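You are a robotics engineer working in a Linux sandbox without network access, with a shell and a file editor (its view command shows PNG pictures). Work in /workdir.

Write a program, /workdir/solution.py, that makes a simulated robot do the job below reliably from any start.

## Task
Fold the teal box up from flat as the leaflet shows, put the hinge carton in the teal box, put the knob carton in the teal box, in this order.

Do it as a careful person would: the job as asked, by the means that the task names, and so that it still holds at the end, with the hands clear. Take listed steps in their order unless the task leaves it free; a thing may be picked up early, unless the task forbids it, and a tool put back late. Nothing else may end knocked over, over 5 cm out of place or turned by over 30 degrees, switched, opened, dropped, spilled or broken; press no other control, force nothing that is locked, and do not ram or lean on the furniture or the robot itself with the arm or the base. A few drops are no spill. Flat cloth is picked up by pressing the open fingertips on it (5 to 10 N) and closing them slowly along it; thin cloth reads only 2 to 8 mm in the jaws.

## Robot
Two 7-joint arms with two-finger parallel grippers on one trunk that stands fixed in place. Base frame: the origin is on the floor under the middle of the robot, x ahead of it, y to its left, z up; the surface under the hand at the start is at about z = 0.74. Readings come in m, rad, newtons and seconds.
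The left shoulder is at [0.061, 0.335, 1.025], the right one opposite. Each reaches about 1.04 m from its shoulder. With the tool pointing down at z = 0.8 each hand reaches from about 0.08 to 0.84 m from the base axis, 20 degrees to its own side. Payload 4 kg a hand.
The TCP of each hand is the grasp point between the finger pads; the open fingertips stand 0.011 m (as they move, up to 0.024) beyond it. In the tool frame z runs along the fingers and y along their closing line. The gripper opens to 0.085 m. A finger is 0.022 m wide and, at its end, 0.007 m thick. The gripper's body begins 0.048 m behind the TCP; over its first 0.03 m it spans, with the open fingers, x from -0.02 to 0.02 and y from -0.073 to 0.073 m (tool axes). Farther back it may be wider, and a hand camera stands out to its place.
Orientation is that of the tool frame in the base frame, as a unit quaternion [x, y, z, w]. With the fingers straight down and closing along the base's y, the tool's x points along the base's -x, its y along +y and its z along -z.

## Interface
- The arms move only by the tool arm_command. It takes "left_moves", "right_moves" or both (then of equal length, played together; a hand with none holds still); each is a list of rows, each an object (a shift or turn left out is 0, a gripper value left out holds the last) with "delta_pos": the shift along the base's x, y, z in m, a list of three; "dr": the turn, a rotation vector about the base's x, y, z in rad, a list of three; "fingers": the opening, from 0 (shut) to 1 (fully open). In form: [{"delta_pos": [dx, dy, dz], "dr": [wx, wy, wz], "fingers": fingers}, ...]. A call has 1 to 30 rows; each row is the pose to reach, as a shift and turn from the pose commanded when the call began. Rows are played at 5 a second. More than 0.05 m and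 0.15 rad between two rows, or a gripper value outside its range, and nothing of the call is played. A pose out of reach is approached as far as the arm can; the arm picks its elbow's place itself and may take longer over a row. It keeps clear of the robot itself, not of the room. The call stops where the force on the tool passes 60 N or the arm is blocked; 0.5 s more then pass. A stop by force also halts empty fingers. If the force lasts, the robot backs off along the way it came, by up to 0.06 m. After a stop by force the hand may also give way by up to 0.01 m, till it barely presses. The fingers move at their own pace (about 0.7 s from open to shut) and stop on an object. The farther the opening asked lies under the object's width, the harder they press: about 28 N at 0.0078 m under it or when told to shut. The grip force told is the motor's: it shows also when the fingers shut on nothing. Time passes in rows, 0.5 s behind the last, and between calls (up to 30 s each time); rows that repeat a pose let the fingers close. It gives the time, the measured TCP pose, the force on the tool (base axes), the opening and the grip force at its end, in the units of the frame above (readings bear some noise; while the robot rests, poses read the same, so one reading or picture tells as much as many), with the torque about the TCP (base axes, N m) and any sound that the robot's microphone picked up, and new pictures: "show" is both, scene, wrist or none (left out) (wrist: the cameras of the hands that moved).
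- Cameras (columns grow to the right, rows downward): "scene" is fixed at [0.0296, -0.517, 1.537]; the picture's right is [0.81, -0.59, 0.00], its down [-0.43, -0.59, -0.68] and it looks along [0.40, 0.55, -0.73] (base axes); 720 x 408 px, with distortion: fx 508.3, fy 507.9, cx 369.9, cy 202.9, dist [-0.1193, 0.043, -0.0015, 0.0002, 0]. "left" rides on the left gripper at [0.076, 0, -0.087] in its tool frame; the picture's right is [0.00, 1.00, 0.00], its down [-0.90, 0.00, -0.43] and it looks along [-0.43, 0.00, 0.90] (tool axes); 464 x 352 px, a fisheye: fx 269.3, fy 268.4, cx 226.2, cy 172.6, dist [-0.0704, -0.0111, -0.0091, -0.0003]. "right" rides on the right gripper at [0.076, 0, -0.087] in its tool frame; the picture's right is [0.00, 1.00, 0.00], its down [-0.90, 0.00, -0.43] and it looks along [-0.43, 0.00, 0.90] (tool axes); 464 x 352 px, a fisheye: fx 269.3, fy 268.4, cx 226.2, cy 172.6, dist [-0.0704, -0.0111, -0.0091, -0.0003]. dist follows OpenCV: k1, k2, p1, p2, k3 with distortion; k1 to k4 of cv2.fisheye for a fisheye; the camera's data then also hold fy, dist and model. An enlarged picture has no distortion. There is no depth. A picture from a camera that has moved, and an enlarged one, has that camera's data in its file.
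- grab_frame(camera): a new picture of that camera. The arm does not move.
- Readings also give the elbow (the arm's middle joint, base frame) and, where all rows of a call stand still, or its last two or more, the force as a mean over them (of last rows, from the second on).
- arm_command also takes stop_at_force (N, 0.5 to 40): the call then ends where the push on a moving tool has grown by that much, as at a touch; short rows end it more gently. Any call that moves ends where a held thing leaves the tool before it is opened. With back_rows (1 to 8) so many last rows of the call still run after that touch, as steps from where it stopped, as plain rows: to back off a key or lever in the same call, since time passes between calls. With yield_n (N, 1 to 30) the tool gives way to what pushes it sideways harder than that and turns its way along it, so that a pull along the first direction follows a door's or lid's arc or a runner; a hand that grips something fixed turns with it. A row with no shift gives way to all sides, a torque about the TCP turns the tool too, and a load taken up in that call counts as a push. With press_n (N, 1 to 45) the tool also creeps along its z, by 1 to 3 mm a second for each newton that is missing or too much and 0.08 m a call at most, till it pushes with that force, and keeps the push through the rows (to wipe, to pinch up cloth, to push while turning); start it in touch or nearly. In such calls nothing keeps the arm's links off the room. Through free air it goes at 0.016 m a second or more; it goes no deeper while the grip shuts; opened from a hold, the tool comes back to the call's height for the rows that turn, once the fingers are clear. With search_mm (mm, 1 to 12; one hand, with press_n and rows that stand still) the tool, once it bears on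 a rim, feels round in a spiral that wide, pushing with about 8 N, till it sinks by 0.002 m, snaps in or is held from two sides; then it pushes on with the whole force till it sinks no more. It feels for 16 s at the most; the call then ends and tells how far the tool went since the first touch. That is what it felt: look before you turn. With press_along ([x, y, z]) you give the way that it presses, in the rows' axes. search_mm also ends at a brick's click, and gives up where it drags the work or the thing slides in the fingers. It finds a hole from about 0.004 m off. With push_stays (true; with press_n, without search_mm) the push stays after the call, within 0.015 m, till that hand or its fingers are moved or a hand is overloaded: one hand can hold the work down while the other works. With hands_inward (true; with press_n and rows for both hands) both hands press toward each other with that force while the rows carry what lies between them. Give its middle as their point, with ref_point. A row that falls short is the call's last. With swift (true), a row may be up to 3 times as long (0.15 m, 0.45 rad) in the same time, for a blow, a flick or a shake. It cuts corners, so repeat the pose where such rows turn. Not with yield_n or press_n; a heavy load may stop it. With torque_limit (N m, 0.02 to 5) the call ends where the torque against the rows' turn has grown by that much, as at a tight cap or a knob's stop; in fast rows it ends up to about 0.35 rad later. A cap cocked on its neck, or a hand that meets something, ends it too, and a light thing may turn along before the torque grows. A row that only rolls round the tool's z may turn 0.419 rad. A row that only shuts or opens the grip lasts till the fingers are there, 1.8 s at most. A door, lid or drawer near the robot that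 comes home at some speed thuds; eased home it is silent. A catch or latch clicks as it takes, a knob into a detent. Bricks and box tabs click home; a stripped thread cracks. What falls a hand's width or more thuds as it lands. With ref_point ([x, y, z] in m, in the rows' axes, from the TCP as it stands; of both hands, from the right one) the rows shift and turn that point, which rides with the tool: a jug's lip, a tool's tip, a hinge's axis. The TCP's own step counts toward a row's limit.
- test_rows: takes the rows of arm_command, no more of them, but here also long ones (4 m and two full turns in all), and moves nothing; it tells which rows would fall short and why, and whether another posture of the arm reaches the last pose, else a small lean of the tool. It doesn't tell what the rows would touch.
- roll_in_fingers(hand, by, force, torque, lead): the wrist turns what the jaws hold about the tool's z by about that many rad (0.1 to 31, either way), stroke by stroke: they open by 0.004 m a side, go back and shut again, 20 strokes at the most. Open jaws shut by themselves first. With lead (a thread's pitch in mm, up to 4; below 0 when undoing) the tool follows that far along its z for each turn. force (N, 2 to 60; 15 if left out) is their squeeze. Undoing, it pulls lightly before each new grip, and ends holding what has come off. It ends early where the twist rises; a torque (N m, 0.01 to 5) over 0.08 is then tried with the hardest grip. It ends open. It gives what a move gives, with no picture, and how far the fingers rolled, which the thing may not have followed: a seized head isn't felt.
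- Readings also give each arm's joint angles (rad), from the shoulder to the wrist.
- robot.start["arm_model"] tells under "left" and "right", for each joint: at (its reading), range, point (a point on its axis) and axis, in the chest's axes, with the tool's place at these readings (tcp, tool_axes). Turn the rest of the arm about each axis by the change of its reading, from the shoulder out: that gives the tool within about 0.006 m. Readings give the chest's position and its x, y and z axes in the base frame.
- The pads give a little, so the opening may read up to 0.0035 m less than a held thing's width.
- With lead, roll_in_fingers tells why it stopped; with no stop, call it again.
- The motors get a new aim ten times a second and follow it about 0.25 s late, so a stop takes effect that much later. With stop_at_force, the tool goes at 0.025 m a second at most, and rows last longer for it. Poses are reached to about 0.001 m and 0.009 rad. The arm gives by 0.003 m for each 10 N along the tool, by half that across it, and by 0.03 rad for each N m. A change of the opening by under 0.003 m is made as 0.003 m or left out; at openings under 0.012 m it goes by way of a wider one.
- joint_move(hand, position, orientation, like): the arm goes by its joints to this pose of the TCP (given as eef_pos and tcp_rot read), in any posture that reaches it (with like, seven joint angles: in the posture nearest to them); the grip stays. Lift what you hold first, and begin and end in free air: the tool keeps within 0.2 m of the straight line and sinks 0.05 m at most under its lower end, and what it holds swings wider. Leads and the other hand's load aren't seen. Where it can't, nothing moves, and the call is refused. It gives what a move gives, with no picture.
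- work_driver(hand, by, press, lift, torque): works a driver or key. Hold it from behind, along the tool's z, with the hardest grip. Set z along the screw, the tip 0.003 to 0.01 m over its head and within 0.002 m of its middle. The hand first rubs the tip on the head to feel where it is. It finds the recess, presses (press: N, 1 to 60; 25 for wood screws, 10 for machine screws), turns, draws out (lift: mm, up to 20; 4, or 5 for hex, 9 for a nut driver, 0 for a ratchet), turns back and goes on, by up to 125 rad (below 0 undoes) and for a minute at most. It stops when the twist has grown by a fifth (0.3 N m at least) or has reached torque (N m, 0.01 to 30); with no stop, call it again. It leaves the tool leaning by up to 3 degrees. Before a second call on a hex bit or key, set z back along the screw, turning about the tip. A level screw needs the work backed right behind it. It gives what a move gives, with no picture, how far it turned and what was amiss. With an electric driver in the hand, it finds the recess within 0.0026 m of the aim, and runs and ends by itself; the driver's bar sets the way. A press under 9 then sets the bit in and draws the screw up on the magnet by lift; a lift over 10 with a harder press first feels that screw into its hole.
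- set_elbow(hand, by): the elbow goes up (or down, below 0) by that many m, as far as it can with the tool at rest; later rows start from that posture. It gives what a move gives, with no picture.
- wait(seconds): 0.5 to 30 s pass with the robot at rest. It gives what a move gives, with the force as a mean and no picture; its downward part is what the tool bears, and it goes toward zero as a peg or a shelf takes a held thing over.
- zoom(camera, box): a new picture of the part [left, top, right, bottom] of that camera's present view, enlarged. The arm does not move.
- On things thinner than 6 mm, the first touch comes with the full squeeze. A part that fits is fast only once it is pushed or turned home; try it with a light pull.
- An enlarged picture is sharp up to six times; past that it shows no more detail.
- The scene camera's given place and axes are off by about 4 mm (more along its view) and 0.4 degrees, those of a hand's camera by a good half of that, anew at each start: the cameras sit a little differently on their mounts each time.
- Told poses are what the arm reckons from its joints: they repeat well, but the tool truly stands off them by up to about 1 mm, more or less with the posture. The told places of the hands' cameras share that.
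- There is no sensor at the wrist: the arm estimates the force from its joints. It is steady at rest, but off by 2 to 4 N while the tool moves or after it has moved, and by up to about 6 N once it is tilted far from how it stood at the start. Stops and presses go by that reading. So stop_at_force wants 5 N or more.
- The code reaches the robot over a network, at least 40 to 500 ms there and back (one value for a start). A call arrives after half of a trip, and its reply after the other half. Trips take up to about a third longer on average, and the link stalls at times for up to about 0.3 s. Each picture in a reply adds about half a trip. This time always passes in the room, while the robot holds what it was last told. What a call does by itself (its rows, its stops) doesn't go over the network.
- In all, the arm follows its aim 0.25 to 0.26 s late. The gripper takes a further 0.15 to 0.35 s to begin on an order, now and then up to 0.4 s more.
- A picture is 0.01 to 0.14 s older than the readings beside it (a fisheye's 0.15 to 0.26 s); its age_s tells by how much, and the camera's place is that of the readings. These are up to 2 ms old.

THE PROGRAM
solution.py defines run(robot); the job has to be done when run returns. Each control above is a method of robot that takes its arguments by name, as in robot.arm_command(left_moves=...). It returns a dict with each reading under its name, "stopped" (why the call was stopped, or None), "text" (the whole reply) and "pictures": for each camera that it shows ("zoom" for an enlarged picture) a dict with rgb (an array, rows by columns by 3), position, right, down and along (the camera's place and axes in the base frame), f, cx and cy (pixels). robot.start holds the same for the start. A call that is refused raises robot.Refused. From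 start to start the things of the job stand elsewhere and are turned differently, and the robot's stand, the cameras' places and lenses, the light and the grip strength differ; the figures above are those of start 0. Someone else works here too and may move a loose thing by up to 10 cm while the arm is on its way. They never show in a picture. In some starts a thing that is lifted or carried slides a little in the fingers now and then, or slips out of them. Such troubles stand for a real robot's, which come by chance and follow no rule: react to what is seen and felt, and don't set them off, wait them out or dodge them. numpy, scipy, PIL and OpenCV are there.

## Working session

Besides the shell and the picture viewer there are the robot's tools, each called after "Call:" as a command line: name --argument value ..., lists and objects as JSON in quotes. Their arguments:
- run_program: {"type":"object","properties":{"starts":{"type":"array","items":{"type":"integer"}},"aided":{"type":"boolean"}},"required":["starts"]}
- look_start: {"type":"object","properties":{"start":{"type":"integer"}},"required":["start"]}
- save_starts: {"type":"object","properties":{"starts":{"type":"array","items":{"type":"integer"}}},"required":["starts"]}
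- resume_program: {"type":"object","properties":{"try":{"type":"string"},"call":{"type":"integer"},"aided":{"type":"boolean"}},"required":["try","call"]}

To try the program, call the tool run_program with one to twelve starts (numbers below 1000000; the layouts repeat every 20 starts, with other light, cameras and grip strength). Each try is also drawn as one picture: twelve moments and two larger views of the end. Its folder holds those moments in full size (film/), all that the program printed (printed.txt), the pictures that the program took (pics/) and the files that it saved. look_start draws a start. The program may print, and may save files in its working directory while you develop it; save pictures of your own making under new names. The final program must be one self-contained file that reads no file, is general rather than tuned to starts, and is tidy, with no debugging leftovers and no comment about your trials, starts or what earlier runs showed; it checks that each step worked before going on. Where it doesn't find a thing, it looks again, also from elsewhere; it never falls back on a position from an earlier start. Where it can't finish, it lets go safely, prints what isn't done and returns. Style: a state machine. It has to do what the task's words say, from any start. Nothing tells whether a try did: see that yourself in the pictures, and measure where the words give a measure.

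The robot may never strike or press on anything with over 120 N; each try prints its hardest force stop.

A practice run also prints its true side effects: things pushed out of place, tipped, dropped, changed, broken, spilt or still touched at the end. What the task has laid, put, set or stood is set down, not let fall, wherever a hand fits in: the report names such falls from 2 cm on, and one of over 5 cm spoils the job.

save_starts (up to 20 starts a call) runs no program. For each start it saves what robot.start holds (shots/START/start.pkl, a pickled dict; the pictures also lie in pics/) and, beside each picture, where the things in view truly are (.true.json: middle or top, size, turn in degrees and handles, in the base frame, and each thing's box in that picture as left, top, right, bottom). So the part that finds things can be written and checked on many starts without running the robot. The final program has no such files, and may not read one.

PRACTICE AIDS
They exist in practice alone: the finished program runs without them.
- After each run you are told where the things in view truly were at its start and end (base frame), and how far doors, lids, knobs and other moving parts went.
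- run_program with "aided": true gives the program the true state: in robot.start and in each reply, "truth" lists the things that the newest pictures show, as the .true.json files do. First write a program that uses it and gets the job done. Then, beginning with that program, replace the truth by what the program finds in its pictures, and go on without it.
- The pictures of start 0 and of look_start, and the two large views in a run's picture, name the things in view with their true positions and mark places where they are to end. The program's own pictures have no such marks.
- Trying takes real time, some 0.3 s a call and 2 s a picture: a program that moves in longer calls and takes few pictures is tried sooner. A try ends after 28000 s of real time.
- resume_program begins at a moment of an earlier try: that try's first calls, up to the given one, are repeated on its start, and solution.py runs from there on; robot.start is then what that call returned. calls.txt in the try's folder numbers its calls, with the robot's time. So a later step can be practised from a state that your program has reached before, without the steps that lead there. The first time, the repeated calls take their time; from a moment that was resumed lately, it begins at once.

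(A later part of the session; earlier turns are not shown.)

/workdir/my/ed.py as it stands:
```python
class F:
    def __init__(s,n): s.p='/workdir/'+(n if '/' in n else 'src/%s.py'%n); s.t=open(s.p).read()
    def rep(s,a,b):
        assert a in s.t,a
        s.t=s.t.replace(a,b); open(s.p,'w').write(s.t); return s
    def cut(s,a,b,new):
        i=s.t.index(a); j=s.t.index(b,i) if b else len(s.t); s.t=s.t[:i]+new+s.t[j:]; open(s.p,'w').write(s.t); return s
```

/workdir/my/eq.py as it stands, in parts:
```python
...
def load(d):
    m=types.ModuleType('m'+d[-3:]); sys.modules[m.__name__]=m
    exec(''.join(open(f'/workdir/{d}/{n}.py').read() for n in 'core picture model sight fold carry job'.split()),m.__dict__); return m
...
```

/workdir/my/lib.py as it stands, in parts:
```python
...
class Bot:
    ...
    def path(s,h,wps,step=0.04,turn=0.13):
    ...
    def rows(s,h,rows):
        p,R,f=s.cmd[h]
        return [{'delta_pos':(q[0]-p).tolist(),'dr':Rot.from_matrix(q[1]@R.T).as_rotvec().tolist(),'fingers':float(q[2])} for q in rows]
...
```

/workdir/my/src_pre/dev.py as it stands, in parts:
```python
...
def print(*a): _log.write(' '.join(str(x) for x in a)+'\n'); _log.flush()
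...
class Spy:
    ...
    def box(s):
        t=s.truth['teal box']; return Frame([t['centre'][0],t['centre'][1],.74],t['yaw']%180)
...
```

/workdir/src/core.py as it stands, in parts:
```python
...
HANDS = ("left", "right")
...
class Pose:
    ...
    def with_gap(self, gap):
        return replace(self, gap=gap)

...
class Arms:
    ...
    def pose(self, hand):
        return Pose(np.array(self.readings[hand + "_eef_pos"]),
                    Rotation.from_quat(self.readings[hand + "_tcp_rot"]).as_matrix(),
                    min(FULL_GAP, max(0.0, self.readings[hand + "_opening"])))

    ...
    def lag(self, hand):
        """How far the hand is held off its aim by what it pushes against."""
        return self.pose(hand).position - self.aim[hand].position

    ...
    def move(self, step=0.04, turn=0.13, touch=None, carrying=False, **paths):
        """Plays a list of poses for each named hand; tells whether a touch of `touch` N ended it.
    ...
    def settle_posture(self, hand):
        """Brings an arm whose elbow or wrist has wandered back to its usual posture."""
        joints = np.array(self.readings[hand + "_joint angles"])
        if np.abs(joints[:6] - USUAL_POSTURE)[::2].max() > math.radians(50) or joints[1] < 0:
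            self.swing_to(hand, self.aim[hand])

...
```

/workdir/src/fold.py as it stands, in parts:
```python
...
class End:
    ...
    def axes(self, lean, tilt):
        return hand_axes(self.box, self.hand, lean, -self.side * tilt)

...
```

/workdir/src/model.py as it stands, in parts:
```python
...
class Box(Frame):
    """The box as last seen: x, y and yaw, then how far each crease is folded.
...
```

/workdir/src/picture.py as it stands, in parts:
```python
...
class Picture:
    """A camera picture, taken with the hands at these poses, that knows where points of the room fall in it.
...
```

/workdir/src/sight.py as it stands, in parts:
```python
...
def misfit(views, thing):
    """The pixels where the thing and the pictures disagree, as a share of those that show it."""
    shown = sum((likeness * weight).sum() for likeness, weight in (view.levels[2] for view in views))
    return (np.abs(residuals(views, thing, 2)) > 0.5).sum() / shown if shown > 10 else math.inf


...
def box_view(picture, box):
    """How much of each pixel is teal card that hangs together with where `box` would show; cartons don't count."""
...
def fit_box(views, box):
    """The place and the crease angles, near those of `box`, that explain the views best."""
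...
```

```bash
cd /workdir && sed -n '/MAKE_ROOM/,/LIFT_WALL/p' runs/073_start113/log.txt | cut -c1-170 | head -24; python3 - <<'E'
import glob,pickle
for f in sorted(glob.glob('/workdir/runs/073_start113/pk0[2-7]*.pkl')):
    t=pickle.load(open(f,'rb'))['truth']; print(f[-14:],t['hinge carton']['centre'],t['hinge carton']['yaw'],t['teal box']['centre'])
E
grep -c "left the tool" runs/072_*/log.txt; grep -h -B1 "left the tool" runs/072_*/log.txt | cut -c1-110 | head -20
```

```text
#42 MAKE_ROOM hinge carton
  carton#46 h 3 [ 0.2 -2.5  5.7  0.4] 
#47 l:170,-2,220.0 e0,0,0 F-1,1,0 r:-170,0,220.0 e0,0,0 F-1,0,0 
#48 l:169,0,219.9 e0,0,0 F0,1,-1 
#49 r:-169,0,219.9 e0,0,0 F0,0,0 
#50 l:170,0,219.9 e0,0,0 F0,1,-1 r:-169,0,219.9 e0,0,0 F-1,0,0 
#51 l:299,-74,132.1 e0,0,-1 F-1,1,0 o85.3 
  carton#53 h 1 [-2.2 -1.4  0.1  0.4] 
#54 l:300,-72,82.3 e0,0,0 F-1,0,0 o85.3 
  carton#56 h 1 [-2.4 -2.1  0.2  0.3] 
  room inf level True
#57 l:299,-73,78.9 e0,-1,0 F-1,1,1 o76.0 
#58 l:299,-76,26.2 e0,-4,19 F0,2,2 o76.4  stopped in row 2 (left hand): the force on the tool changed by as much as was asked; the commanded pose now li
Could not move a carton out of the way: a finger met something on its way down
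#58 RECOVER
#59 l:299,-76,99.5 e0,1,0 F-1,0,-1 o76.0 r:-169,0,219.9 e0,0,0 F0,0,0 
#60 r:-169,0,219.9 e0,0,0 F0,0,0 
#61 l:170,0,219.3 e0,0,-1 F-1,1,2 
#62 l:170,0,218.8 e0,0,-1 F-2,1,-1 r:-170,0,219.9 e0,0,0 F0,0,0 
  see#65 m0.000 [-0.1  0.6  0.1] -3 1 1 1 -4 1 2 -3 1 -1
INJECT belief off 0.05 0.07 8
#66 l:248,-9,218.8 e1,0,-1 F-1,0,0 r:-89,-56,220.7 e0,0,1 F0,0,0 
#66 LIFT_WALL -1
k021_s_l_r.pkl [0.531, 0.279, 0.754] 161.0 [0.391, 0.001, 0.741]
/pk028_l_r.pkl [0.531, 0.279, 0.754] 161.0 [0.391, 0.001, 0.741]
/pk031_l_r.pkl [0.531, 0.279, 0.754] 161.0 [0.391, 0.001, 0.741]
/pk035_l_r.pkl [0.531, 0.279, 0.754] 161.0 [0.391, 0.001, 0.741]
/pk042_l_r.pkl [0.531, 0.279, 0.754] 161.0 [0.391, 0.001, 0.741]
k046_s_l_r.pkl [0.531, 0.279, 0.754] 161.0 [0.391, 0.001, 0.741]
13/pk053_l.pkl [0.531, 0.279, 0.754] 161.0 [0.391, 0.001, 0.741]
13/pk056_l.pkl [0.531, 0.279, 0.754] 161.0 [0.391, 0.001, 0.741]
/pk065_l_r.pkl [0.574, 0.308, 0.754] 162.0 [0.391, 0.001, 0.741]
13/pk075_l.pkl [0.574, 0.308, 0.754] 162.0 [0.392, 0.001, 0.741]
runs/072_start109/log.txt:1
runs/072_start110/log.txt:2
runs/072_start111/log.txt:3
runs/072_start112/log.txt:2
runs/072_start120/log.txt:1
runs/072_start138/log.txt:2
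#247 l:104,-25,25.9 e0,0,0 F1,-1,-2 o11.3 
#248 l:105,-26,18.1 e1,-1,17 F-1,0,0 o9.9  heard: click, click stopped in row 11 (left hand): the held thing l
--
#238 l:104,25,26.4 e0,0,0 F0,0,-1 o10.4 
#239 l:102,20,15.0 e-2,-4,15 F2,1,3 o9.6  heard: click, click stopped in row 11 (left hand): the held thing le
--
#292 r:-104,-26,25.3 e0,-1,-1 F0,0,0 o10.7 
#293 r:-103,-25,17.1 e1,0,16 F-2,-1,1 o9.6  heard: click, click stopped in row 8 (right hand): the held thing 
--
#224 l:88,24,53.0 e0,0,2 F0,1,6 o46.4 r:-25,-12,3.4 e1,-4,16 F-2,2,31 c23
#225 r:-26,-11,44.8 e-1,0,-55 F-1,0,1 c14 stopped in row 4 (left hand): the held thing left the tool; the comm
--
#236 l:104,24,27.5 e0,-1,1 F-1,1,1 o10.3 
#237 l:103,23,15.9 e-1,-1,15 F-1,1,3 o9.7  heard: click, click stopped in row 10 (left hand): the held thing l
--
#292 r:-104,25,25.6 e0,0,0 F-1,-1,0 o11.7 
#293 r:-104,21,15.5 e0,-3,15 F-1,0,2 o9.7  heard: click, click stopped in row 11 (right hand): the held thing 
--
#236 l:104,25,25.2 e0,0,-1 F-1,-1,2 o10.8 
#237 l:104,21,15.8 e0,-3,16 F-1,-1,3 o9.7  heard: click, click stopped in row 10 (left hand): the held thing l
```

```bash
cd /workdir && python3 - <<'E'
import sys; sys.path.insert(0,'my')
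from ed import F
c=F('core')
c.cut('''            for hand, path in part.items():
                self.aim[hand] = self.pose''','''            if touch and reply''','''            resting = {hand: [aim] for hand, aim in self.aim.items() if hand not in part}
            self.aim.update({hand: path[-1] for hand, path in part.items()})
            if not stop:
                continue
            for hand in HANDS:
                self._aim_where_it_is(hand)
            if "left the tool" in stop and not carrying:
                played = first + int(re.search(r"row (\\d+)", reply["text"]).group(1)) - 1
                return self.move(step, turn, touch, **resting, **{hand: path[played:] for hand, path in rows.items()})
''')
c.rep('''        `step` and `turn` (rad) set the pace: they are the most that one row shifts and turns a hand.
''','''        `step` and `turn` (rad) set the pace: they are the most that one row shifts and turns a hand.
        Unless `carrying`, the move goes on where the robot stops because card has slid out of the fingers.
''')
c.rep('''    def settle_posture(self, hand):
        """Brings an arm whose elbow or wrist has wandered back to its usual posture."""
''','''    def settle(self, hand):
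        """For a hand at rest in free air: corrects its aim, and the arm's posture where that has wandered."""
        if np.linalg.norm(self.lag(hand)) > 0.003:
            self._aim_where_it_is(hand)
''')
c.rep('''    def _subdivide(''','''    def _aim_where_it_is(self, hand):
        self.aim[hand] = self.pose(hand).with_gap(self.aim[hand].gap)

    def _subdivide(''')
F('fold').rep('arms.settle_posture(hand)','arms.settle(hand)')
E
cat > my/v11.py <<'E'
import sys,pickle,types,glob,time,numpy as np
M=types.ModuleType('m'); sys.modules['m']=M
exec(''.join(open(f'/workdir/src/{n}.py').read() for n in 'core picture model sight fold carry job'.split()),M.__dict__)
np.set_printoptions(precision=0,suppress=True,linewidth=170)
def load(run,n):
    d=pickle.load(open(glob.glob(f'/workdir/runs/{run}/pk{n:03d}_*.pkl')[0],'rb'))
    pics=[M.Picture(data,d['mounts'].get(c,np.zeros(6)),[M.Pose(**h) for h in hands]) for (data,hands),c in zip(d['pics'],d['cams'])]
    return d,pics
if __name__=='__main__':
  for run,n in (('073_start113',430),('073_start113',443),('073_start115',448),('073_start113',324),('073_start114',341),('064_start103',51)):
    d,pics=load(run,n); box=M.Box(d['box']); views=[M.box_view(p,box) for p in pics]; tv=d['tv']
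    print(run,n,'prior off',(d['box']-tv)[:3]*(1000,1000,1),'true',tv[3:])
    for du in (0,-.025,.025):
        t=time.time(); v=box.values.copy(); v[:2]+=box.axes[:2,0]*du
        b=M.fit_box(views,M.Box(v)); print('  ',du,'m%.4f'%M.misfit(views,b),(b.values-tv)[:3]*(1000,1000,1),b.values[3:],'%.1fs'%(time.time()-t))
E
python3 my/v11.py
```

```text
073_start113 430 prior off [ -9. -30.   0.] true [ 88.  90.  90.  90.  90.  89.  90. 179.  40. 100.]
   0 m0.0136 [-11. -40.   0.] [ 89.  91.  80.  40. 111.  84.  45. 114. 104. 180.] 1.4s
   -0.025 m0.0114 [-10. -42.   0.] [ 89.  90.  -0.  35. 113. 114.  42.  91. 105. 179.] 1.5s
   0.025 m0.0014 [-1.  0.  0.] [ 89.  91.  88.  91.  96.  87.  91. 177.  39.  98.] 1.3s
073_start113 443 prior off [-10. -21.   3.] true [ 89.  90.  90.  90.  84.  89.  90. 179.  36. 103.]
   0 m0.0251 [ -7. -20.   1.] [ 88.  91. 107. 103.  -3. 118.  64. 129.  59. 151.] 1.3s
   -0.025 m0.0209 [-15. -45.   1.] [ 88.  91.  48.  29.  -2. 120.  37. 114. 106. 180.] 1.3s
   0.025 m0.0007 [-2.  1.  1.] [ 88.  92.  94.  91.  88.  90.  91. 177.  34. 104.] 1.3s
073_start115 448 prior off [  1. -30.  -2.] true [ 88.  89.  90.  90.  89.  89.  90. 179.  40. 102.]
   0 m0.0095 [ -5. -19.   0.] [ 86.  91. 106. 108.   0. 119.  70. 128.  60. 154.] 1.3s
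   -0.025 m0.0119 [ -8. -41.   1.] [ 86.  92.   1.  98.  83.  83.  48. 118. 104. 179.] 1.2s
   0.025 m0.0003 [-3. -2.  1.] [ 87.  91.  91.  90.  92.  91.  89. 177.  42. 100.] 1.3s
073_start113 324 prior off [ 5. 30. -1.] true [ 85.  86.  88.  89.  88.  91.  40. 103.  -0.   0.]
   0 m0.0035 [-0.  1. -0.] [107.  85.  48.  96.  86.  90.  41. 126.   3.  -4.] 1.4s
   -0.025 m0.0006 [-1.  0. -0.] [ 86.  86.  90.  90.  88.  91.  40. 101.   2.  -3.] 1.3s
   0.025 m0.0027 [-1.  1. -0.] [ 85.  86.   2.  97.  87.  90.  41. 121.   2.  -2.] 1.6sTraceback (most recent call last):
  File "/workdir/my/v11.py", line 11, in <module>
    d,pics=load(run,n); box=M.Box(d['box']); views=[M.box_view(p,box) for p in pics]; tv=d['tv']
           ~~~~^^^^^^^
  File "/workdir/my/v11.py", line 6, in load
    d=pickle.load(open(glob.glob(f'/workdir/runs/{run}/pk{n:03d}_*.pkl')[0],'rb'))
                       ~~~~~~~~~~~~~~~~~~~~~~~~~~~~~~~~~~~~~~~~~~~~~~~~~^^^
IndexError: list index out of range
```

```bash
cd /workdir; ls; ls src my; wc -l src/*.py; cat my/final.sh my/mk.sh
```

```text
my
pics
runs
shots
solution.py
src
start0
my:
a.png
c.py
d.py
dry.py
e.py
e2.py
ed.py
eq.py
final.sh
g.py
h.py
hand.py
inj.py
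l2.sh
last.sh
lg.sh
lib.py
lk.py
mk.sh
ov.py
r.py
reach.py
rect.py
sc0.png
sc12.png
sc18.png
sc6.png
sheet.py
short.sh
sm.sh
src_072
src_ctx4
src_ctx6a
src_ctx7a
src_pre
steps.py
t1.py
top.py
tr.py
v.py
v1.py
v10.py
v11.py
v2.py
v3.py
v4.py
v5.py
v6.py
v7.py
v8.py
v9.py

src:
carry.py
core.py
dev.py
fold.py
job.py
model.py
picture.py
sight.py
  147 src/carry.py
  285 src/core.py
   88 src/dev.py
  374 src/fold.py
  261 src/job.py
  156 src/model.py
  102 src/picture.py
  195 src/sight.py
 1608 total
#!/bin/bash
cd /workdir; cat src/core.py src/picture.py src/model.py src/sight.py src/fold.py src/carry.py src/job.py > solution.py; python3 -m pyflakes solution.py 2>/dev/null | head; python3 -c "import ast;ast.parse(open('/workdir/solution.py').read())"; wc solution.py
#!/bin/bash
cd /workdir; cat src/core.py src/picture.py src/model.py src/sight.py src/fold.py src/carry.py src/job.py src/dev.py my/d.py $@ > solution.py; python3 -m pyflakes solution.py 2>/dev/null | head; python3 -c "import ast;ast.parse(open('/workdir/solution.py').read())"
```

```bash
cd /workdir; cat src/core.py
```

```text
"""Folds the teal box up from its flat blank and puts the hinge carton, then the knob carton, in it.

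The leaflet's steps: long walls up, their four ears in, then at each end the outer wall up and the inner wall
rolled down over the ears till its tabs click into the base. After every step both hands park above the box,
a model of the box is fitted to their cameras' pictures, and the state machine (Job, at the end of this file)
takes the first step that the fitted crease angles show as not done.

Lengths are in m, angles in degrees and forces in N.
"""
import collections
import enum
import itertools
import math
import re
from dataclasses import dataclass, replace
from functools import cached_property, reduce

import cv2
import numpy as np
from scipy import ndimage
from scipy.spatial.transform import Rotation

HANDS = ("left", "right")
SIDE = {"left": 1, "right": -1}
OTHER = {"left": "right", "right": "left"}
UP = np.array([0.0, 0.0, 1.0])
AHEAD = np.array([1.0, 0.0, 0.0])
TABLE = 0.74

FULL_GAP = 0.085
APPROACH = 0.1            # height from which a hand comes down on its work
PARK_HEIGHT = 0.22
GIVE = 0.00045            # how far an arm yields to a newton
USUAL_POSTURE = np.radians([0, 20, -30, 100, 10, 60])

CARD = 0.003
HALF_LENGTH = 0.108       # middle of the base to an end wall's crease
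HALF_WIDTH = 0.0665       # middle of the base to a long wall's crease
WALL = 0.0635             # crease to upper edge of a wall
EAR_CREASE = 0.105        # middle of a long wall to an ear's crease
MID_CREASE = 0.175        # middle of the flat blank to the wall top, between an outer and an inner wall
INNER_WALL = 0.065

WALL_LIFTED = 9           # angles from which a crease counts as done
WALL_RAISED = 62
EAR_FOLDED = 58
EAR_CLEAR = 80            # below this an ear's lower edge lies on the end wall and blocks it
END_LIFTED = 14


class Setback(Exception):
    """A step did not go as planned; the state machine backs off and looks again."""


# --- Poses and arm motion ---------------------------------------------------------------------------------------------

def vec(*values):
    return np.array(values, float)


def unit(v):
    return np.asarray(v, float) / np.linalg.norm(v)


def sin(degrees):
    return math.sin(math.radians(degrees))


def cos(degrees):
    return math.cos(math.radians(degrees))


def tan(degrees):
    return math.tan(math.radians(degrees))


def tool_axes(along, camera_side):
    """Tool frame with the fingers pointing `along` and the hand camera toward `camera_side`."""
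    z = unit(along)
    x = unit(camera_side - z * (camera_side @ z))
    return np.column_stack([x, np.cross(z, x), z])


def finger_reach(gap):
    """How far the fingertips stand beyond the TCP at this opening."""
    link = 0.05715
    return 0.0240 + math.sqrt(link ** 2 - (gap / 2 - 0.0052) ** 2) - 0.9958 * link


@dataclass(frozen=True)
class Pose:
    position: np.ndarray
    axes: np.ndarray
    gap: float

    def shifted(self, shift):
        return replace(self, position=self.position + shift)

    def with_gap(self, gap):
        return replace(self, gap=gap)

    def tip(self, offset=np.zeros(3)):
        return self.position + self.axes[:, 2] * finger_reach(self.gap) + offset


def tip_pose(point, axes, gap, offset=np.zeros(3)):
    """The pose that puts the fingertips' middle, plus `offset`, on `point`."""
    return Pose(point - offset - axes[:, 2] * finger_reach(gap), axes, gap)


def hand_blocks(gap):
    """Lower and upper corners, in the tool frame, of blocks that enclose the gripper, the wrist and the camera."""
    tip, pad, body = finger_reach(gap), gap / 2, 0.063 + 0.12 * gap
    blocks = [(-0.020, 0.020, -body, body, -0.095, -0.045), (-0.038, 0.038, -0.045, 0.045, -0.140, -0.068),
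              (-0.046, 0.046, -0.046, 0.046, -0.330, -0.130), (0.030, 0.108, -0.017, 0.017, -0.122, -0.080),
              (0.040, 0.083, -0.046, 0.046, -0.175, -0.135), (-0.062, -0.030, -0.020, 0.020, -0.130, -0.085)]
    for side in (1, -1):
        blocks += [(-0.011, 0.011, side * pad, side * (pad + 0.016), tip - 0.045, tip),
                   (-0.014, 0.014, side * pad, side * (pad + 0.030), tip - 0.056, tip - 0.038),
                   (-0.014, 0.014, side * pad, side * (0.055 + 0.45 * pad), tip - 0.068, tip - 0.050)]
    blocks = np.reshape(blocks, (-1, 3, 2))
    return blocks.min(axis=2), blocks.max(axis=2)


def clearance(first, second):
    """The least distance between two hands at these poses."""
    grid = np.array(list(itertools.product((0, 0.5, 1), np.linspace(0, 1, 4), np.linspace(0, 1, 4))))
    least = np.inf
    for one, other in ((first, second), (second, first)):
        low, high = hand_blocks(one.gap)
        points = (low[:, None] + (high - low)[:, None] * grid).reshape(-1, 3) @ one.axes.T + one.position
        points = ((points - other.position) @ other.axes)[:, None]
        low, high = hand_blocks(other.gap)
        outside = np.maximum(low - points, points - high)
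        least = min(least, (np.linalg.norm(outside.clip(min=0), axis=2) + outside.max(axis=2).clip(max=0)).min())
    return least


class Arms:
    """Moves the hands through absolute poses and keeps track of what they were last told."""

    ROWS_PER_CALL = 24

    def __init__(self, robot):
        self.robot = robot
        self.readings = dict(robot.start)
        self.aim = {hand: self.pose(hand) for hand in HANDS}
        self.model = robot.start["arm_model"]
        self.clicks = 0

    def pose(self, hand):
        return Pose(np.array(self.readings[hand + "_eef_pos"]),
                    Rotation.from_quat(self.readings[hand + "_tcp_rot"]).as_matrix(),
                    min(FULL_GAP, max(0.0, self.readings[hand + "_opening"])))

    def force(self, hand):
        return np.array(self.readings[hand + "_contact_force"])

    def lag(self, hand):
        """How far the hand is held off its aim by what it pushes against."""
        return self.pose(hand).position - self.aim[hand].position

    def reach_margin(self, hand, pose):
        """How far the wrist stays from where the elbow would be fully bent or straight."""
        model = self.model[hand]
        shoulder, elbow, wrist = (np.array(model["point"][joint]) for joint in (1, 3, 5))
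        upper, fore = np.linalg.norm(elbow - shoulder), np.linalg.norm(wrist - elbow)
        bent = math.sqrt(upper ** 2 + fore ** 2 + 2 * upper * fore * math.cos(model["range"][3][1]))
        shoulder = self.readings["chest position"] + shoulder @ np.array(self.readings["chest axes"])
        span = np.linalg.norm(pose.position - pose.axes[:, 2] * np.linalg.norm(model["tcp"] - wrist) - shoulder)
        return min(span - bent, upper + fore - span)

    def easiest(self, options, plan):
        """The first option that leaves both hands room in all poses of its plan, or else the roomiest."""
        best, most = None, -np.inf
        for option in options:
            poses = plan(option)
            room = min(self.reach_margin(hand, pose.shifted(UP * lift))
                       for hand in poses for pose in poses[hand] for lift in (0, APPROACH)) / 0.025
            if room > most and len(poses) == 2:
                pairs = itertools.product(poses["left"], poses["right"])
                room = min(room, *(clearance(*pair) / 0.015 for pair in pairs))
            if room >= 1:
                return option
            if room > most:
                best, most = option, room
        return best

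    def move(self, step=0.04, turn=0.13, touch=None, carrying=False, **paths):
        """Plays a list of poses for each named hand; tells whether a touch of `touch` N ended it.

        `step` and `turn` (rad) set the pace: they are the most that one row shifts and turns a hand.
        Unless `carrying`, the move goes on where the robot stops because card has slid out of the fingers.
        """
        rows = {hand: self._subdivide(hand, path, step, turn) for hand, path in paths.items()}
        count = max(len(path) for path in rows.values())
        for path in rows.values():
            path += [path[-1]] * (count - len(path))
        for first in range(0, count, self.ROWS_PER_CALL):
            part = {hand: path[first:first + self.ROWS_PER_CALL] for hand, path in rows.items()}
            arguments = {hand + "_moves": self._rows(hand, path) for hand, path in part.items()}
            if touch:
                arguments["stop_at_force"] = touch
            reply = self.robot.arm_command(**arguments)
            self.readings.update(reply)
            self.clicks += reply["text"].count("click")
            stop = reply["stopped"] or ("a pose was out of reach" if "out of reach" in reply["text"] else None)
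            resting = {hand: [aim] for hand, aim in self.aim.items() if hand not in part}
            self.aim.update({hand: path[-1] for hand, path in part.items()})
            if not stop:
                continue
            for hand in HANDS:
                self._aim_where_it_is(hand)
            if "left the tool" in stop and not carrying:
                played = first + int(re.search(r"row (\d+)", reply["text"]).group(1)) - 1
                return self.move(step, turn, touch, **resting, **{hand: path[played:] for hand, path in rows.items()})
            if touch and reply["stopped"] and "left the tool" not in stop:
                return True
            raise Setback(stop)
        return False

    def take_turns(self, goals):
        """Takes the hands to their goals one after the other, in the order that keeps them farther apart."""
        rows = {hand: self._subdivide(hand, [goal], 0.02, 0.13) for hand, goal in goals.items()}

        def room(first):
            return min([clearance(pose, self.aim[OTHER[first]]) for pose in rows[first]]
                       + [clearance(pose, goals[first]) for pose in rows.get(OTHER[first], ())])

        for hand in sorted(goals, key=room, reverse=True):
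            self.move(**{hand: [goals[hand]]})

    def swing_to(self, hand, pose):
        """Takes the hand to `pose` by the arm's joints, in its usual posture and through free air."""
        reply = self.robot.joint_move(hand=hand, position=pose.position.tolist(), like=[*USUAL_POSTURE.tolist(), 0.0],
                                      orientation=Rotation.from_matrix(pose.axes).as_quat().tolist())
        self.readings.update(reply)
        self.aim[hand] = pose.with_gap(self.aim[hand].gap)

    def settle(self, hand):
        """For a hand at rest in free air: corrects its aim, and the arm's posture where that has wandered."""
        if np.linalg.norm(self.lag(hand)) > 0.003:
            self._aim_where_it_is(hand)
        joints = np.array(self.readings[hand + "_joint angles"])
        if np.abs(joints[:6] - USUAL_POSTURE)[::2].max() > math.radians(50) or joints[1] < 0:
            self.swing_to(hand, self.aim[hand])

    def _aim_where_it_is(self, hand):
        self.aim[hand] = self.pose(hand).with_gap(self.aim[hand].gap)

    def _subdivide(self, hand, path, step, turn):
        rows, last = [], self.aim[hand]
        for pose in path:
            shift = pose.position - last.position
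            spin = Rotation.from_matrix(pose.axes @ last.axes.T).as_rotvec()
            count = max(1, math.ceil(np.linalg.norm(shift) / step), math.ceil(np.linalg.norm(spin) / turn))
            for part in np.arange(1, count + 1) / count:
                rows.append(Pose(last.position + shift * part,
                                 Rotation.from_rotvec(spin * part).as_matrix() @ last.axes, pose.gap))
            last = pose
        return rows

    def _rows(self, hand, path):
        aim = self.aim[hand]
        return [{"delta_pos": (pose.position - aim.position).tolist(),
                 "dr": Rotation.from_matrix(pose.axes @ aim.axes.T).as_rotvec().tolist(),
                 "fingers": float(np.clip(pose.gap / FULL_GAP, 0.0, 1.0))} for pose in path]


class Frame:
    """Axes on the box: u along it to the robot's left, v across it toward the robot, w up from the table."""

    def __init__(self, origin, yaw):
        u = vec(cos(yaw), sin(yaw), 0)
        self.origin = np.array(origin, float)
        self.axes = np.column_stack([u, np.cross(UP, u), UP])

    def point(self, u, v, w):
        return self.origin + self.axes @ vec(u, v, w)

    def way(self, u, v, w):
        return self.axes @ vec(u, v, w)

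    def local(self, point):
        return (point - self.origin) @ self.axes
```

```bash
cd /workdir; cat src/model.py; cat my/v11.py
```

```text
# --- Models of the box and the cartons --------------------------------------------------------------------------------

def polygon(*corners, piece=0.025):
    """An outline with its sides cut into short pieces, so that they can bend in a picture."""
    corners = np.array(corners, float)
    return np.vstack([np.linspace(a, b, math.ceil(np.linalg.norm(b - a) / piece), endpoint=False)
                      for a, b in zip(corners, np.roll(corners, -1, axis=0))])


def flap(length, root, tip):
    """Outline (away from the crease, along it) of a panel with these half widths at its crease and at its free edge."""
    return polygon((0, -root), (length, -tip), (length, tip), (0, root))


def cut_edge(*corners):
    """The strip between a panel's two faces along these corners of its outline."""
    return polygon(*[(*corner, CARD / 2) for corner in corners], *[(*corner, -CARD / 2) for corner in corners[::-1]])


BASE_PANEL = flap(2 * HALF_LENGTH, HALF_WIDTH, HALF_WIDTH)
SLOT = flap(0.0035, 0.013, 0.013) - (0.00175, 0)
WALL_PANEL = flap(0.0625, EAR_CREASE, EAR_CREASE)
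WALL_EDGE = cut_edge((0.0625, -EAR_CREASE), (0.0625, EAR_CREASE))
EAR_CORNERS = ((0, 0.061), (0.035, 0.0585), (0.0605, 0.0465), (0.0605, 0.002))
EAR_PANEL = polygon((0, 0.002), *EAR_CORNERS)
EAR_EDGE = cut_edge(*EAR_CORNERS[:3])
END_PANELS = (flap(WALL, HALF_WIDTH, HALF_WIDTH), flap(0.0068, 0.063, 0.063), flap(0.0605, 0.063, 0.06))
FLAT = (0,) * 10


class Box(Frame):
    """The box as last seen: x, y and yaw, then how far each crease is folded.

    A long wall goes by its side (1 near the robot, -1 far from it) and an end by the hand that is on its side.
    """

    WALLS = {-1: 3, 1: 4}
    EARS = {("left", -1): 5, ("left", 1): 6, ("right", -1): 7, ("right", 1): 8}
    ENDS = {"left": [9, 10], "right": [11, 12]}

    def __init__(self, values):
        super().__init__((values[0], values[1], TABLE), values[2])
        self.values = values

    def wall(self, side):
        return self.values[self.WALLS[side]]

    def ear(self, hand, side):
        return self.values[self.EARS[hand, side]]

    def end(self, hand):
        """How far the outer wall at this hand's end is raised, and how far the inner wall is rolled over it."""
        return self.values[self.ENDS[hand]]

    def latched(self, hand):
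        raised, rolled = self.end(hand)
        return raised > 80 and rolled > 160

    def with_latched(self, hand):
        values = self.values.copy()
        values[[self.EARS[hand, -1], self.EARS[hand, 1], *self.ENDS[hand]]] = 90, 90, 90, 180
        return Box(values)

    def offset(self, other):
        """How far the corners of the base are, at most, from those of `other`."""
        return max(np.linalg.norm(self.point(u, v, 0) - other.point(u, v, 0))
                   for u in (-HALF_LENGTH, HALF_LENGTH) for v in (-HALF_WIDTH, HALF_WIDTH))

    def surrounds(self, carton):
        return bool((np.abs(self.local(carton.origin)[:2]) < (HALF_LENGTH, HALF_WIDTH)).all())

    def rim(self):
        """Points along the panels' edges where these stand higher than a carton."""
        points = np.vstack([crease + polygon(*outline, piece=0.006) @ np.array(axes[:2])
                            for crease, axes, outline, _ in self.panels()])
        return points[points[:, 2] > TABLE + 0.035]

    def wall_axes(self, side):
        """The ways up a long wall and square to it, inward."""
        angle = self.wall(side)
        return self.way(0, side * cos(angle), sin(angle)), self.way(0, -side * sin(angle), cos(angle))

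    def panels(self):
        """Each panel's crease, its axes (away from the crease, along it, square to the card), outline and cut edge."""
        u, v, _ = self.axes.T
        for side in self.WALLS:
            crease, (rise, inward) = self.point(0, side * HALF_WIDTH, CARD / 2), self.wall_axes(side)
            yield crease, (rise, u, inward), WALL_PANEL, WALL_EDGE
            for hand in HANDS:
                along, angle = SIDE[hand] * u, self.ear(hand, side)
                axes = along * cos(angle) + inward * sin(angle), rise, inward * cos(angle) - along * sin(angle)
                yield crease + along * EAR_CREASE, axes, EAR_PANEL, EAR_EDGE
        for hand in HANDS:
            along, crease = SIDE[hand] * u, self.point(SIDE[hand] * HALF_LENGTH, 0, CARD / 2)
            raised, rolled = self.end(hand)
            for angle, outline in zip((raised, raised + rolled / 2, raised + rolled), END_PANELS):
                away = along * cos(angle) + UP * sin(angle)
                yield crease, (away, v, UP * cos(angle) - along * sin(angle)), outline, None
                crease = crease + away * outline[:, 0].max()

    def shapes(self, eye):
        """Outlines to paint one over the other as seen from `eye`, each with whether it is teal."""
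        flat = self.axes.T[:2]
        layers = [(0.0, [(self.point(-HALF_LENGTH, 0, CARD) + BASE_PANEL @ flat, True)]
                   + [(self.point(u, v, CARD) + SLOT @ flat, False) for u in (-0.1, 0.1) for v in (-0.036, 0.036)])]
        for crease, axes, outline, edge in self.panels():
            axes = np.array(axes)
            middle, near = crease + outline @ axes[:2], axes[2] * math.copysign(CARD / 2, axes[2] @ (eye - crease))
            rim = [] if edge is None else [(crease + edge @ axes, False)]
            layers.append((middle[:, 2].max(), [(middle - near, True), *rim, (middle + near, True)]))
        return [shape for _, shapes in sorted(layers, key=lambda layer: layer[0]) for shape in shapes]


@dataclass(frozen=True)
class CartonKind:
    name: str
    colour: str
    size: tuple

    def stances(self):
        """Length, width and height when it lies flat, on its side or on its end."""
        length, width, height = self.size
        return (length, width, height), (length, height, width), (width, height, length)


CARTONS = (CartonKind("hinge carton", "orange", (0.095, 0.052, 0.028)),
           CartonKind("knob carton", "yellow", (0.08, 0.045, 0.028)))


class Carton(Frame):
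    """A carton as last seen: x, y and z of the middle of its underside, and the yaw of its length.

    It is `level` unless the pictures agree badly with that, as when it leans on something.
    """

    def __init__(self, kind, size, values, level=True):
        super().__init__(values[:3], values[3])
        self.kind, self.size, self.values, self.level = kind, size, values, level
        self.length, self.width, self.height = size

    def corners(self, w=0.0):
        signs = (1, 1), (-1, 1), (-1, -1), (1, -1)
        return np.array([self.point(u * self.length / 2, v * self.width / 2, w) for u, v in signs])

    def outline(self):
        return polygon(*self.corners(), piece=0.006)

    def shapes(self, eye):
        low, high = self.corners(), self.corners(self.height)
        sides = [(low[i - 1], low[i], high[i], high[i - 1]) for i in range(4)]
        return [(polygon(*face), True) for face in [high, *sides]]

    def shifted(self, shift):
        return Carton(self.kind, self.size, self.values + np.append(shift, 0))
import sys,pickle,types,glob,time,numpy as np
M=types.ModuleType('m'); sys.modules['m']=M
exec(''.join(open(f'/workdir/src/{n}.py').read() for n in 'core picture model sight fold carry job'.split()),M.__dict__)
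np.set_printoptions(precision=0,suppress=True,linewidth=170)
def load(run,n):
    d=pickle.load(open(glob.glob(f'/workdir/runs/{run}/pk{n:03d}_*.pkl')[0],'rb'))
    pics=[M.Picture(data,d['mounts'].get(c,np.zeros(6)),[M.Pose(**h) for h in hands]) for (data,hands),c in zip(d['pics'],d['cams'])]
    return d,pics
if __name__=='__main__':
  for run,n in (('073_start113',430),('073_start113',443),('073_start115',448),('073_start113',324),('073_start114',341),('064_start103',51)):
    d,pics=load(run,n); box=M.Box(d['box']); views=[M.box_view(p,box) for p in pics]; tv=d['tv']
    print(run,n,'prior off',(d['box']-tv)[:3]*(1000,1000,1),'true',tv[3:])
    for du in (0,-.025,.025):
        t=time.time(); v=box.values.copy(); v[:2]+=box.axes[:2,0]*du
        b=M.fit_box(views,M.Box(v)); print('  ',du,'m%.4f'%M.misfit(views,b),(b.values-tv)[:3]*(1000,1000,1),b.values[3:],'%.1fs'%(time.time()-t))
```

```bash
cd /workdir; cat src/picture.py src/sight.py
```

```text
# --- Pictures ---------------------------------------------------------------------------------------------------------

TABLE_COLOUR = np.float32([1.0, 0.84, 0.66])
COLOURS = {                # ranges of hue and of saturation, and the least brightness
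    "teal": [((150, 200), (0.25, 1), 0.04)],
    "orange": [((5, 27), (0.48, 1), 0.15)],
    "yellow": [((38, 60), (0.44, 1), 0.15), ((31, 38), (0.6, 1), 0.15)],
    "white": [((0, 360), (0, 0.2), 0.4)],
    "wood": [((20, 45), (0.12, 0.48), 0.2)],
}


def coloured(rgb, hues, saturations, dimmest):
    hsv = cv2.cvtColor(rgb, cv2.COLOR_RGB2HSV)
    return cv2.inRange(hsv, (hues[0], saturations[0], dimmest), (hues[1], saturations[1], 2.0)) > 0


def table_grid(cell, height=0.0):
    """Points a `cell` apart over all of the table that the hands can reach; rows run along x, columns along y."""
    x, y = np.arange(0.1, 0.95, cell), np.arange(-0.75, 0.75, cell)
    return np.stack(np.broadcast_arrays(x[:, None], y, TABLE + height), axis=-1)


def grown(mask, by):
    return cv2.dilate(mask.astype(np.uint8), np.ones((2 * by + 1, 2 * by + 1), np.uint8)) > 0


def shrunk(image, columns, rows):
    return cv2.resize(image, (columns, rows), interpolation=cv2.INTER_AREA)


class Picture:
    """A camera picture, taken with the hands at these poses, that knows where points of the room fall in it.

    `mount` is how the camera sits off its told place: a shift and a turn (rad), in its own axes.
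    """

    def __init__(self, data, mount, hands):
        told = np.column_stack([data["right"], data["down"], data["along"]])
        self.data, self.hands, self.rgb = data, hands, data["rgb"]
        self.position = data["position"] + told @ mount[:3]
        self.axes = told @ Rotation.from_rotvec(mount[3:]).as_matrix()

    def project(self, points):
        """Pixel (column, row) of each point; points out of sight land outside the picture."""
        local = (points - self.position) @ self.axes
        off_axis = np.hypot(local[..., 0], local[..., 1]) + 1e-9
        angle = np.arctan2(off_axis, local[..., 2])
        fisheye = self.data["model"] == "fisheye"
        widest = 1.25 if fisheye else 0.85
        beyond, angle = (angle - widest).clip(min=0), angle.clip(max=widest)
        if fisheye:
            radius = angle * np.polyval([*self.data["dist"][::-1], 1.0], angle ** 2)
        else:
            k1, k2, _, _, k3 = self.data["dist"]
            radius = np.tan(angle) * np.polyval([k3, k2, k1, 1.0], np.tan(angle) ** 2)
        flat = local[..., :2] * ((radius + beyond) / off_axis)[..., None]
        return flat * (self.data["f"], self.data["fy"]) + (self.data["cx"], self.data["cy"])

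    def sample(self, image, points):
        """The values of `image`, which is as large as the picture, at a grid of points of the room; 0 outside it."""
        return cv2.remap(image, self.project(points).astype(np.float32), None, cv2.INTER_LINEAR)

    def paint(self, thing, size):
        """The thing's silhouette, 255 on 0, as it would show in this picture made `size` (columns, rows) large."""
        shapes = thing.shapes(self.position)
        pixels = (self.project(np.vstack([points for points, _ in shapes])) + 0.5) * size / self.rgb.shape[1::-1] - 0.5
        pixels, first = np.rint(pixels * 16).astype(np.int32), 0
        canvas = np.zeros(size[::-1], np.uint8)
        for points, filled in shapes:
            cv2.fillPoly(canvas, [pixels[first:first + len(points)]], 255 * filled, shift=4)
            first += len(points)
        return canvas

    @cached_property
    def balanced(self):
        """The picture, smoothed, with its colour cast taken out by the known colour of the bare table."""
        smooth, grid = cv2.blur(self.rgb, (3, 3)).astype(np.float32) / 255, table_grid(0.01)[20:-20, 30:-30]
        bare = self.uncovered & coloured(smooth, (15, 55), (0.1, 0.55), 0.2)
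        samples = self.sample(smooth, grid)[self.sample(bare.astype(np.float32), grid) > 0.99]
        return smooth * TABLE_COLOUR / np.median(samples / samples[:, :1], axis=0) if len(samples) > 50 else smooth

    @cached_property
    def colours(self):
        """Masks of the pixels that have the colour of the box, of each carton, of a label and of the table."""
        return {name: np.any([coloured(self.balanced, *limits) for limits in ranges], axis=0)
                for name, ranges in COLOURS.items()}

    @cached_property
    def uncovered(self):
        """True where the picture shows the room, false where a hand or the lens's rim is in the way."""
        covered = (cv2.blur(self.rgb.max(axis=2), (5, 5)) < 10).astype(np.uint8)
        grid = np.array(list(itertools.product((0, 0.5, 1), (0, 0.5, 1), np.linspace(0, 1, 9))))
        for pose in self.hands:
            for low, high in zip(*hand_blocks(pose.gap)):
                points = (low + (high - low) * grid) @ pose.axes.T + pose.position
                ahead = points[(points - self.position) @ self.axes[:, 2] > 0.035]
                if len(ahead):
                    cv2.fillConvexPoly(covered, cv2.convexHull(self.project(ahead).astype(np.int32)), 1)
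        return ~grown(covered, 2)


# --- Finding the box and the cartons ----------------------------------------------------------------------------------

class View:
    """A picture as evidence for one thing: how much each pixel looks like it, and which pixels count."""

    LEVELS = (8, 4, 2, 1)

    def __init__(self, picture, likeness, weight):
        rows, columns = likeness.shape
        self.picture = picture
        self.levels = {level: [shrunk(image.astype(np.float32), columns // level, rows // level)
                               for image in (likeness, weight)] for level in self.LEVELS}

    def residual(self, thing, level, picture=None):
        """The thing as it would show less the thing as it does, in the picture made `level` times smaller."""
        likeness, weight = self.levels[level]
        rows, columns = likeness.shape
        canvas = (picture or self.picture).paint(thing, (3 * columns, 3 * rows))
        painted = shrunk(canvas, columns, rows) * np.float32(1 / 255)
        return cv2.GaussianBlur((painted - likeness) * weight, (5, 5), 1.0).ravel()


def residuals(views, thing, level):
    return np.concatenate([view.residual(thing, level) for view in views])


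def misfit(views, thing):
    """The pixels where the thing and the pictures disagree, as a share of those that show it."""
    shown = sum((likeness * weight).sum() for likeness, weight in (view.levels[2] for view in views))
    return (np.abs(residuals(views, thing, 2)) > 0.5).sum() / shown if shown > 10 else math.inf


def refine(residual, values, nudges, doubts, rounds=4):
    """Gauss-Newton steps, with slopes taken over `nudges` and each value trusted to within its doubt."""
    start, stiffness = values, 2.5 * (nudges / doubts) ** 2
    for _ in range(rounds):
        slopes = np.array([residual(values + nudge) - residual(values - nudge) for nudge in np.diag(nudges)]) / 2
        pull = slopes @ residual(values) + stiffness * (values - start) / nudges
        step = np.linalg.solve(slopes @ slopes.T + np.diag(stiffness), pull)
        values = values - nudges * step.clip(-6, 6)
        if np.abs(step).max() < 0.3:
            break
    return values


def search_box(pictures, folds):
    """Where on the table a box folded this far fits the teal of the pictures best, or None."""
    cell = 0.005
    grid = table_grid(cell)
    evidence = sum(picture.sample(picture.colours["teal"].astype(np.float32) - picture.colours["wood"], grid)
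                   for picture in pictures)
    best, most = None, 0.4
    for yaw in range(0, 180, 3):
        inside = np.zeros((121, 121), np.uint8)
        for points, _ in Box(vec(0, 0, yaw, *folds)).shapes(UP):
            cv2.fillPoly(inside, [np.rint(points[:, 1::-1] / cell + 60).astype(np.int32)], 1)
        stencil = (2.0 * inside - grown(inside, 3)) / inside.sum()
        scores = cv2.filter2D(evidence, -1, stencil, borderType=cv2.BORDER_CONSTANT)
        if scores.max() > most:
            best, most = Box(vec(*grid.reshape(-1, 3)[scores.argmax(), :2], yaw, *folds)), scores.max()
    return best


def box_view(picture, box):
    """How much of each pixel is teal card that hangs together with where `box` would show; cartons don't count."""
    colours = picture.colours
    labels = cv2.connectedComponents(grown(colours["teal"], 4).astype(np.uint8))[1]
    region = np.isin(labels, labels[colours["teal"] & (picture.paint(box, labels.shape[::-1]) > 0)])
    red, green, _ = cv2.split(picture.rgb.astype(np.float32))
    tint, mixture = (green - red) / (green + red + 10), np.zeros_like(red)
    if region.any():
        table = min(np.median(tint[grown(region, 6) & ~region]), -0.03) + 0.01
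        card = np.percentile(tint[region & colours["teal"]], 25)
        mixture = np.clip((tint - table) / (card - table), 0, 1) * region
    cartons = ndimage.binary_fill_holes(grown(colours["orange"] | colours["yellow"], 3))
    cartons |= grown(colours["white"] & grown(cartons, 30), 3)
    return View(picture, 2 * mixture / (1 + mixture), picture.uncovered & ~cartons)


# Coarse guesses for groups of creases: their places among a box's values, and the angles to try there.
WALL_STATES = [(angle, 0, 0) for angle in (0, 16, 30, 45, 60, 70, 80, 90, 100)]
END_STATES = ((0, 0), (0, 25), (0, 60), (20, 80), (45, 110), (45, 40), (70, 135), (90, 180))
CREASE_STATES = ([([index, Box.EARS["left", side], Box.EARS["right", side]], WALL_STATES)
                  for side, index in Box.WALLS.items()]
                 + [(index, range(60, 101, 10)) for index in Box.WALLS.values()]
                 + [(index, END_STATES) for index in Box.ENDS.values()]
                 + [(index, range(-12, 121, 6)) for index in Box.EARS.values()])


def fit_box(views, box):
    """The place and the crease angles, near those of `box`, that explain the views best."""
    def residual(values):
        return residuals(views, Box(values), level)

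    values = box.values
    for level in View.LEVELS:
        for index, states in CREASE_STATES:
            trials = np.tile(values, (len(states) + 1, 1))
            trials[1:, index] = states
            values = min(trials, key=lambda trial: np.square(residual(trial)).sum() + (trial != values).any())
        values = refine(residual, values, level * vec(0.001, 0.001, 0.4, *[1.5] * 10), vec(0.05, 0.05, 15, *[12] * 10))
    return Box(values)


def fit_mounts(pictures, box):
    """The mount of each hand's camera, from its pictures of the unmoved flat blank with the hand turned two ways."""
    views = {hand: [box_view(picture, box) for picture in pictures[hand]] for hand in HANDS}

    def residual(values):
        blank = Box(vec(*values[:3], *FLAT))
        return np.concatenate([view.residual(blank, level, Picture(view.picture.data, mount, ()))
                               for hand, mount in zip(HANDS, values[3:].reshape(2, 6)) for view in views[hand]])

    values = np.append(box.values[:3], np.zeros(12))
    for level in (4, 2, 1):
        values = refine(residual, values, level * vec(0.001, 0.001, 0.3, *np.tile(np.repeat((0.001, 0.003), 3), 2)),
                        vec(0.05, 0.05, 10, *np.tile(np.repeat((0.0025, 0.005), 3), 2)))
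    return dict(zip(HANDS, values[3:].reshape(2, 6)))


def carton_sightings(picture, kind):
    """Each patch of the carton's colour and about its size, as a view with a first guess of x, y, z and yaw."""
    cell, colours = 0.0025, picture.colours
    grid = table_grid(cell, kind.size[2] / 2)
    _, labels, stats, _ = cv2.connectedComponentsWithStats(grown(colours[kind.colour], 2).astype(np.uint8))
    for label in 1 + np.flatnonzero(stats[1:, cv2.CC_STAT_AREA] > 200):
        pixels = cv2.findNonZero(((labels == label) & colours[kind.colour]).astype(np.uint8))
        patch = cv2.fillConvexPoly(np.zeros(labels.shape, np.float32), cv2.convexHull(pixels), 1.0)
        purity = (colours[kind.colour] | grown(colours["white"], 3) | ~picture.uncovered)[patch > 0].mean()
        backdrop = (colours["wood"] | colours["teal"])[grown(patch, 9) & ~grown(patch, 3) & picture.uncovered]
        if purity > 0.7 and backdrop.sum() > 0.5 * backdrop.size:
            places = grid[picture.sample(patch, grid) > 0.5][:, :2]
            if 0.3 < len(places) * cell ** 2 / (kind.size[0] * kind.size[1]) < 3.5:
                longest = np.linalg.eigh(np.cov(places.T))[1][:, 1]
                yaw = math.degrees(math.atan2(longest[1], longest[0]))
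                yield View(picture, patch, picture.uncovered), vec(*places.mean(axis=0), TABLE, yaw)


def fit_carton(views, guess, kind):
    """The stance and place near the guess that explain the views best; its height is fitted where there are several."""
    doubts = vec(0.03, 0.03, 0.02 if len(views) > 1 else 0.0002, 40)
    best, least = None, math.inf
    for size, turn in itertools.product(kind.stances(), (0, 60, 120)):
        values = guess + vec(0, 0, 0, turn)
        for level in (4, 2, 1):
            values = refine(lambda values: residuals(views, Carton(kind, size, values), level), values,
                            level * vec(0.001, 0.001, 0.001, 1.5), doubts)
        carton = Carton(kind, size, values)
        if best is None or misfit(views, carton) < least - 0.01:
            best, least = carton, misfit(views, carton)
        if least < 0.01:
            break
    return Carton(kind, best.size, best.values, least < 0.08)


def find_carton(pictures, kind):
    """The carton as the pictures show it, or None."""
    sightings = [(view, fit_carton([view], guess, kind))
                 for picture in pictures for view, guess in carton_sightings(picture, kind)]
    sightings = [(view, carton) for view, carton in sightings if carton.level] or [
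        (view, carton) for view, carton in sightings if misfit([view], carton) < 0.35]
    if not sightings:
        return None
    _, best = max(sightings, key=lambda sighting: sighting[0].levels[8][0].sum())
    views = [view for view, carton in sightings if np.linalg.norm(carton.origin - best.origin) < 0.08]
    return fit_carton(views, best.values, kind) if len(views) > 1 else best


class Eyes:
    """Takes pictures, and keeps what is known of how the cameras sit on their mounts."""

    def __init__(self, arms):
        self.arms = arms
        self.mounts = {}

    def take(self, *cameras):
        robot = self.arms.robot
        robot.wait(seconds=0.5)
        hands = [self.arms.pose(hand) for hand in HANDS]
        frames = {camera: robot.grab_frame(camera=camera)["pictures"][camera] for camera in cameras}
        return [Picture(frame, self.mounts.get(camera, np.zeros(6)), hands) for camera, frame in frames.items()]

    def locate(self, box, camera):
        """The box where this camera shows it now, folded as it was."""
        views = [box_view(picture, box) for picture in self.take(camera)]
        place, folds = box.values[:3], box.values[3:]
        for level in (8, 4, 2):
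            place = refine(lambda place: residuals(views, Box(vec(*place, *folds)), level), place,
                           level * vec(0.001, 0.001, 0.4), vec(0.02, 0.02, 5))
        found = Box(vec(*place, *folds))
        if misfit(views, found) > 0.15:
            raise Setback("the box is not where it was")
        return found
```

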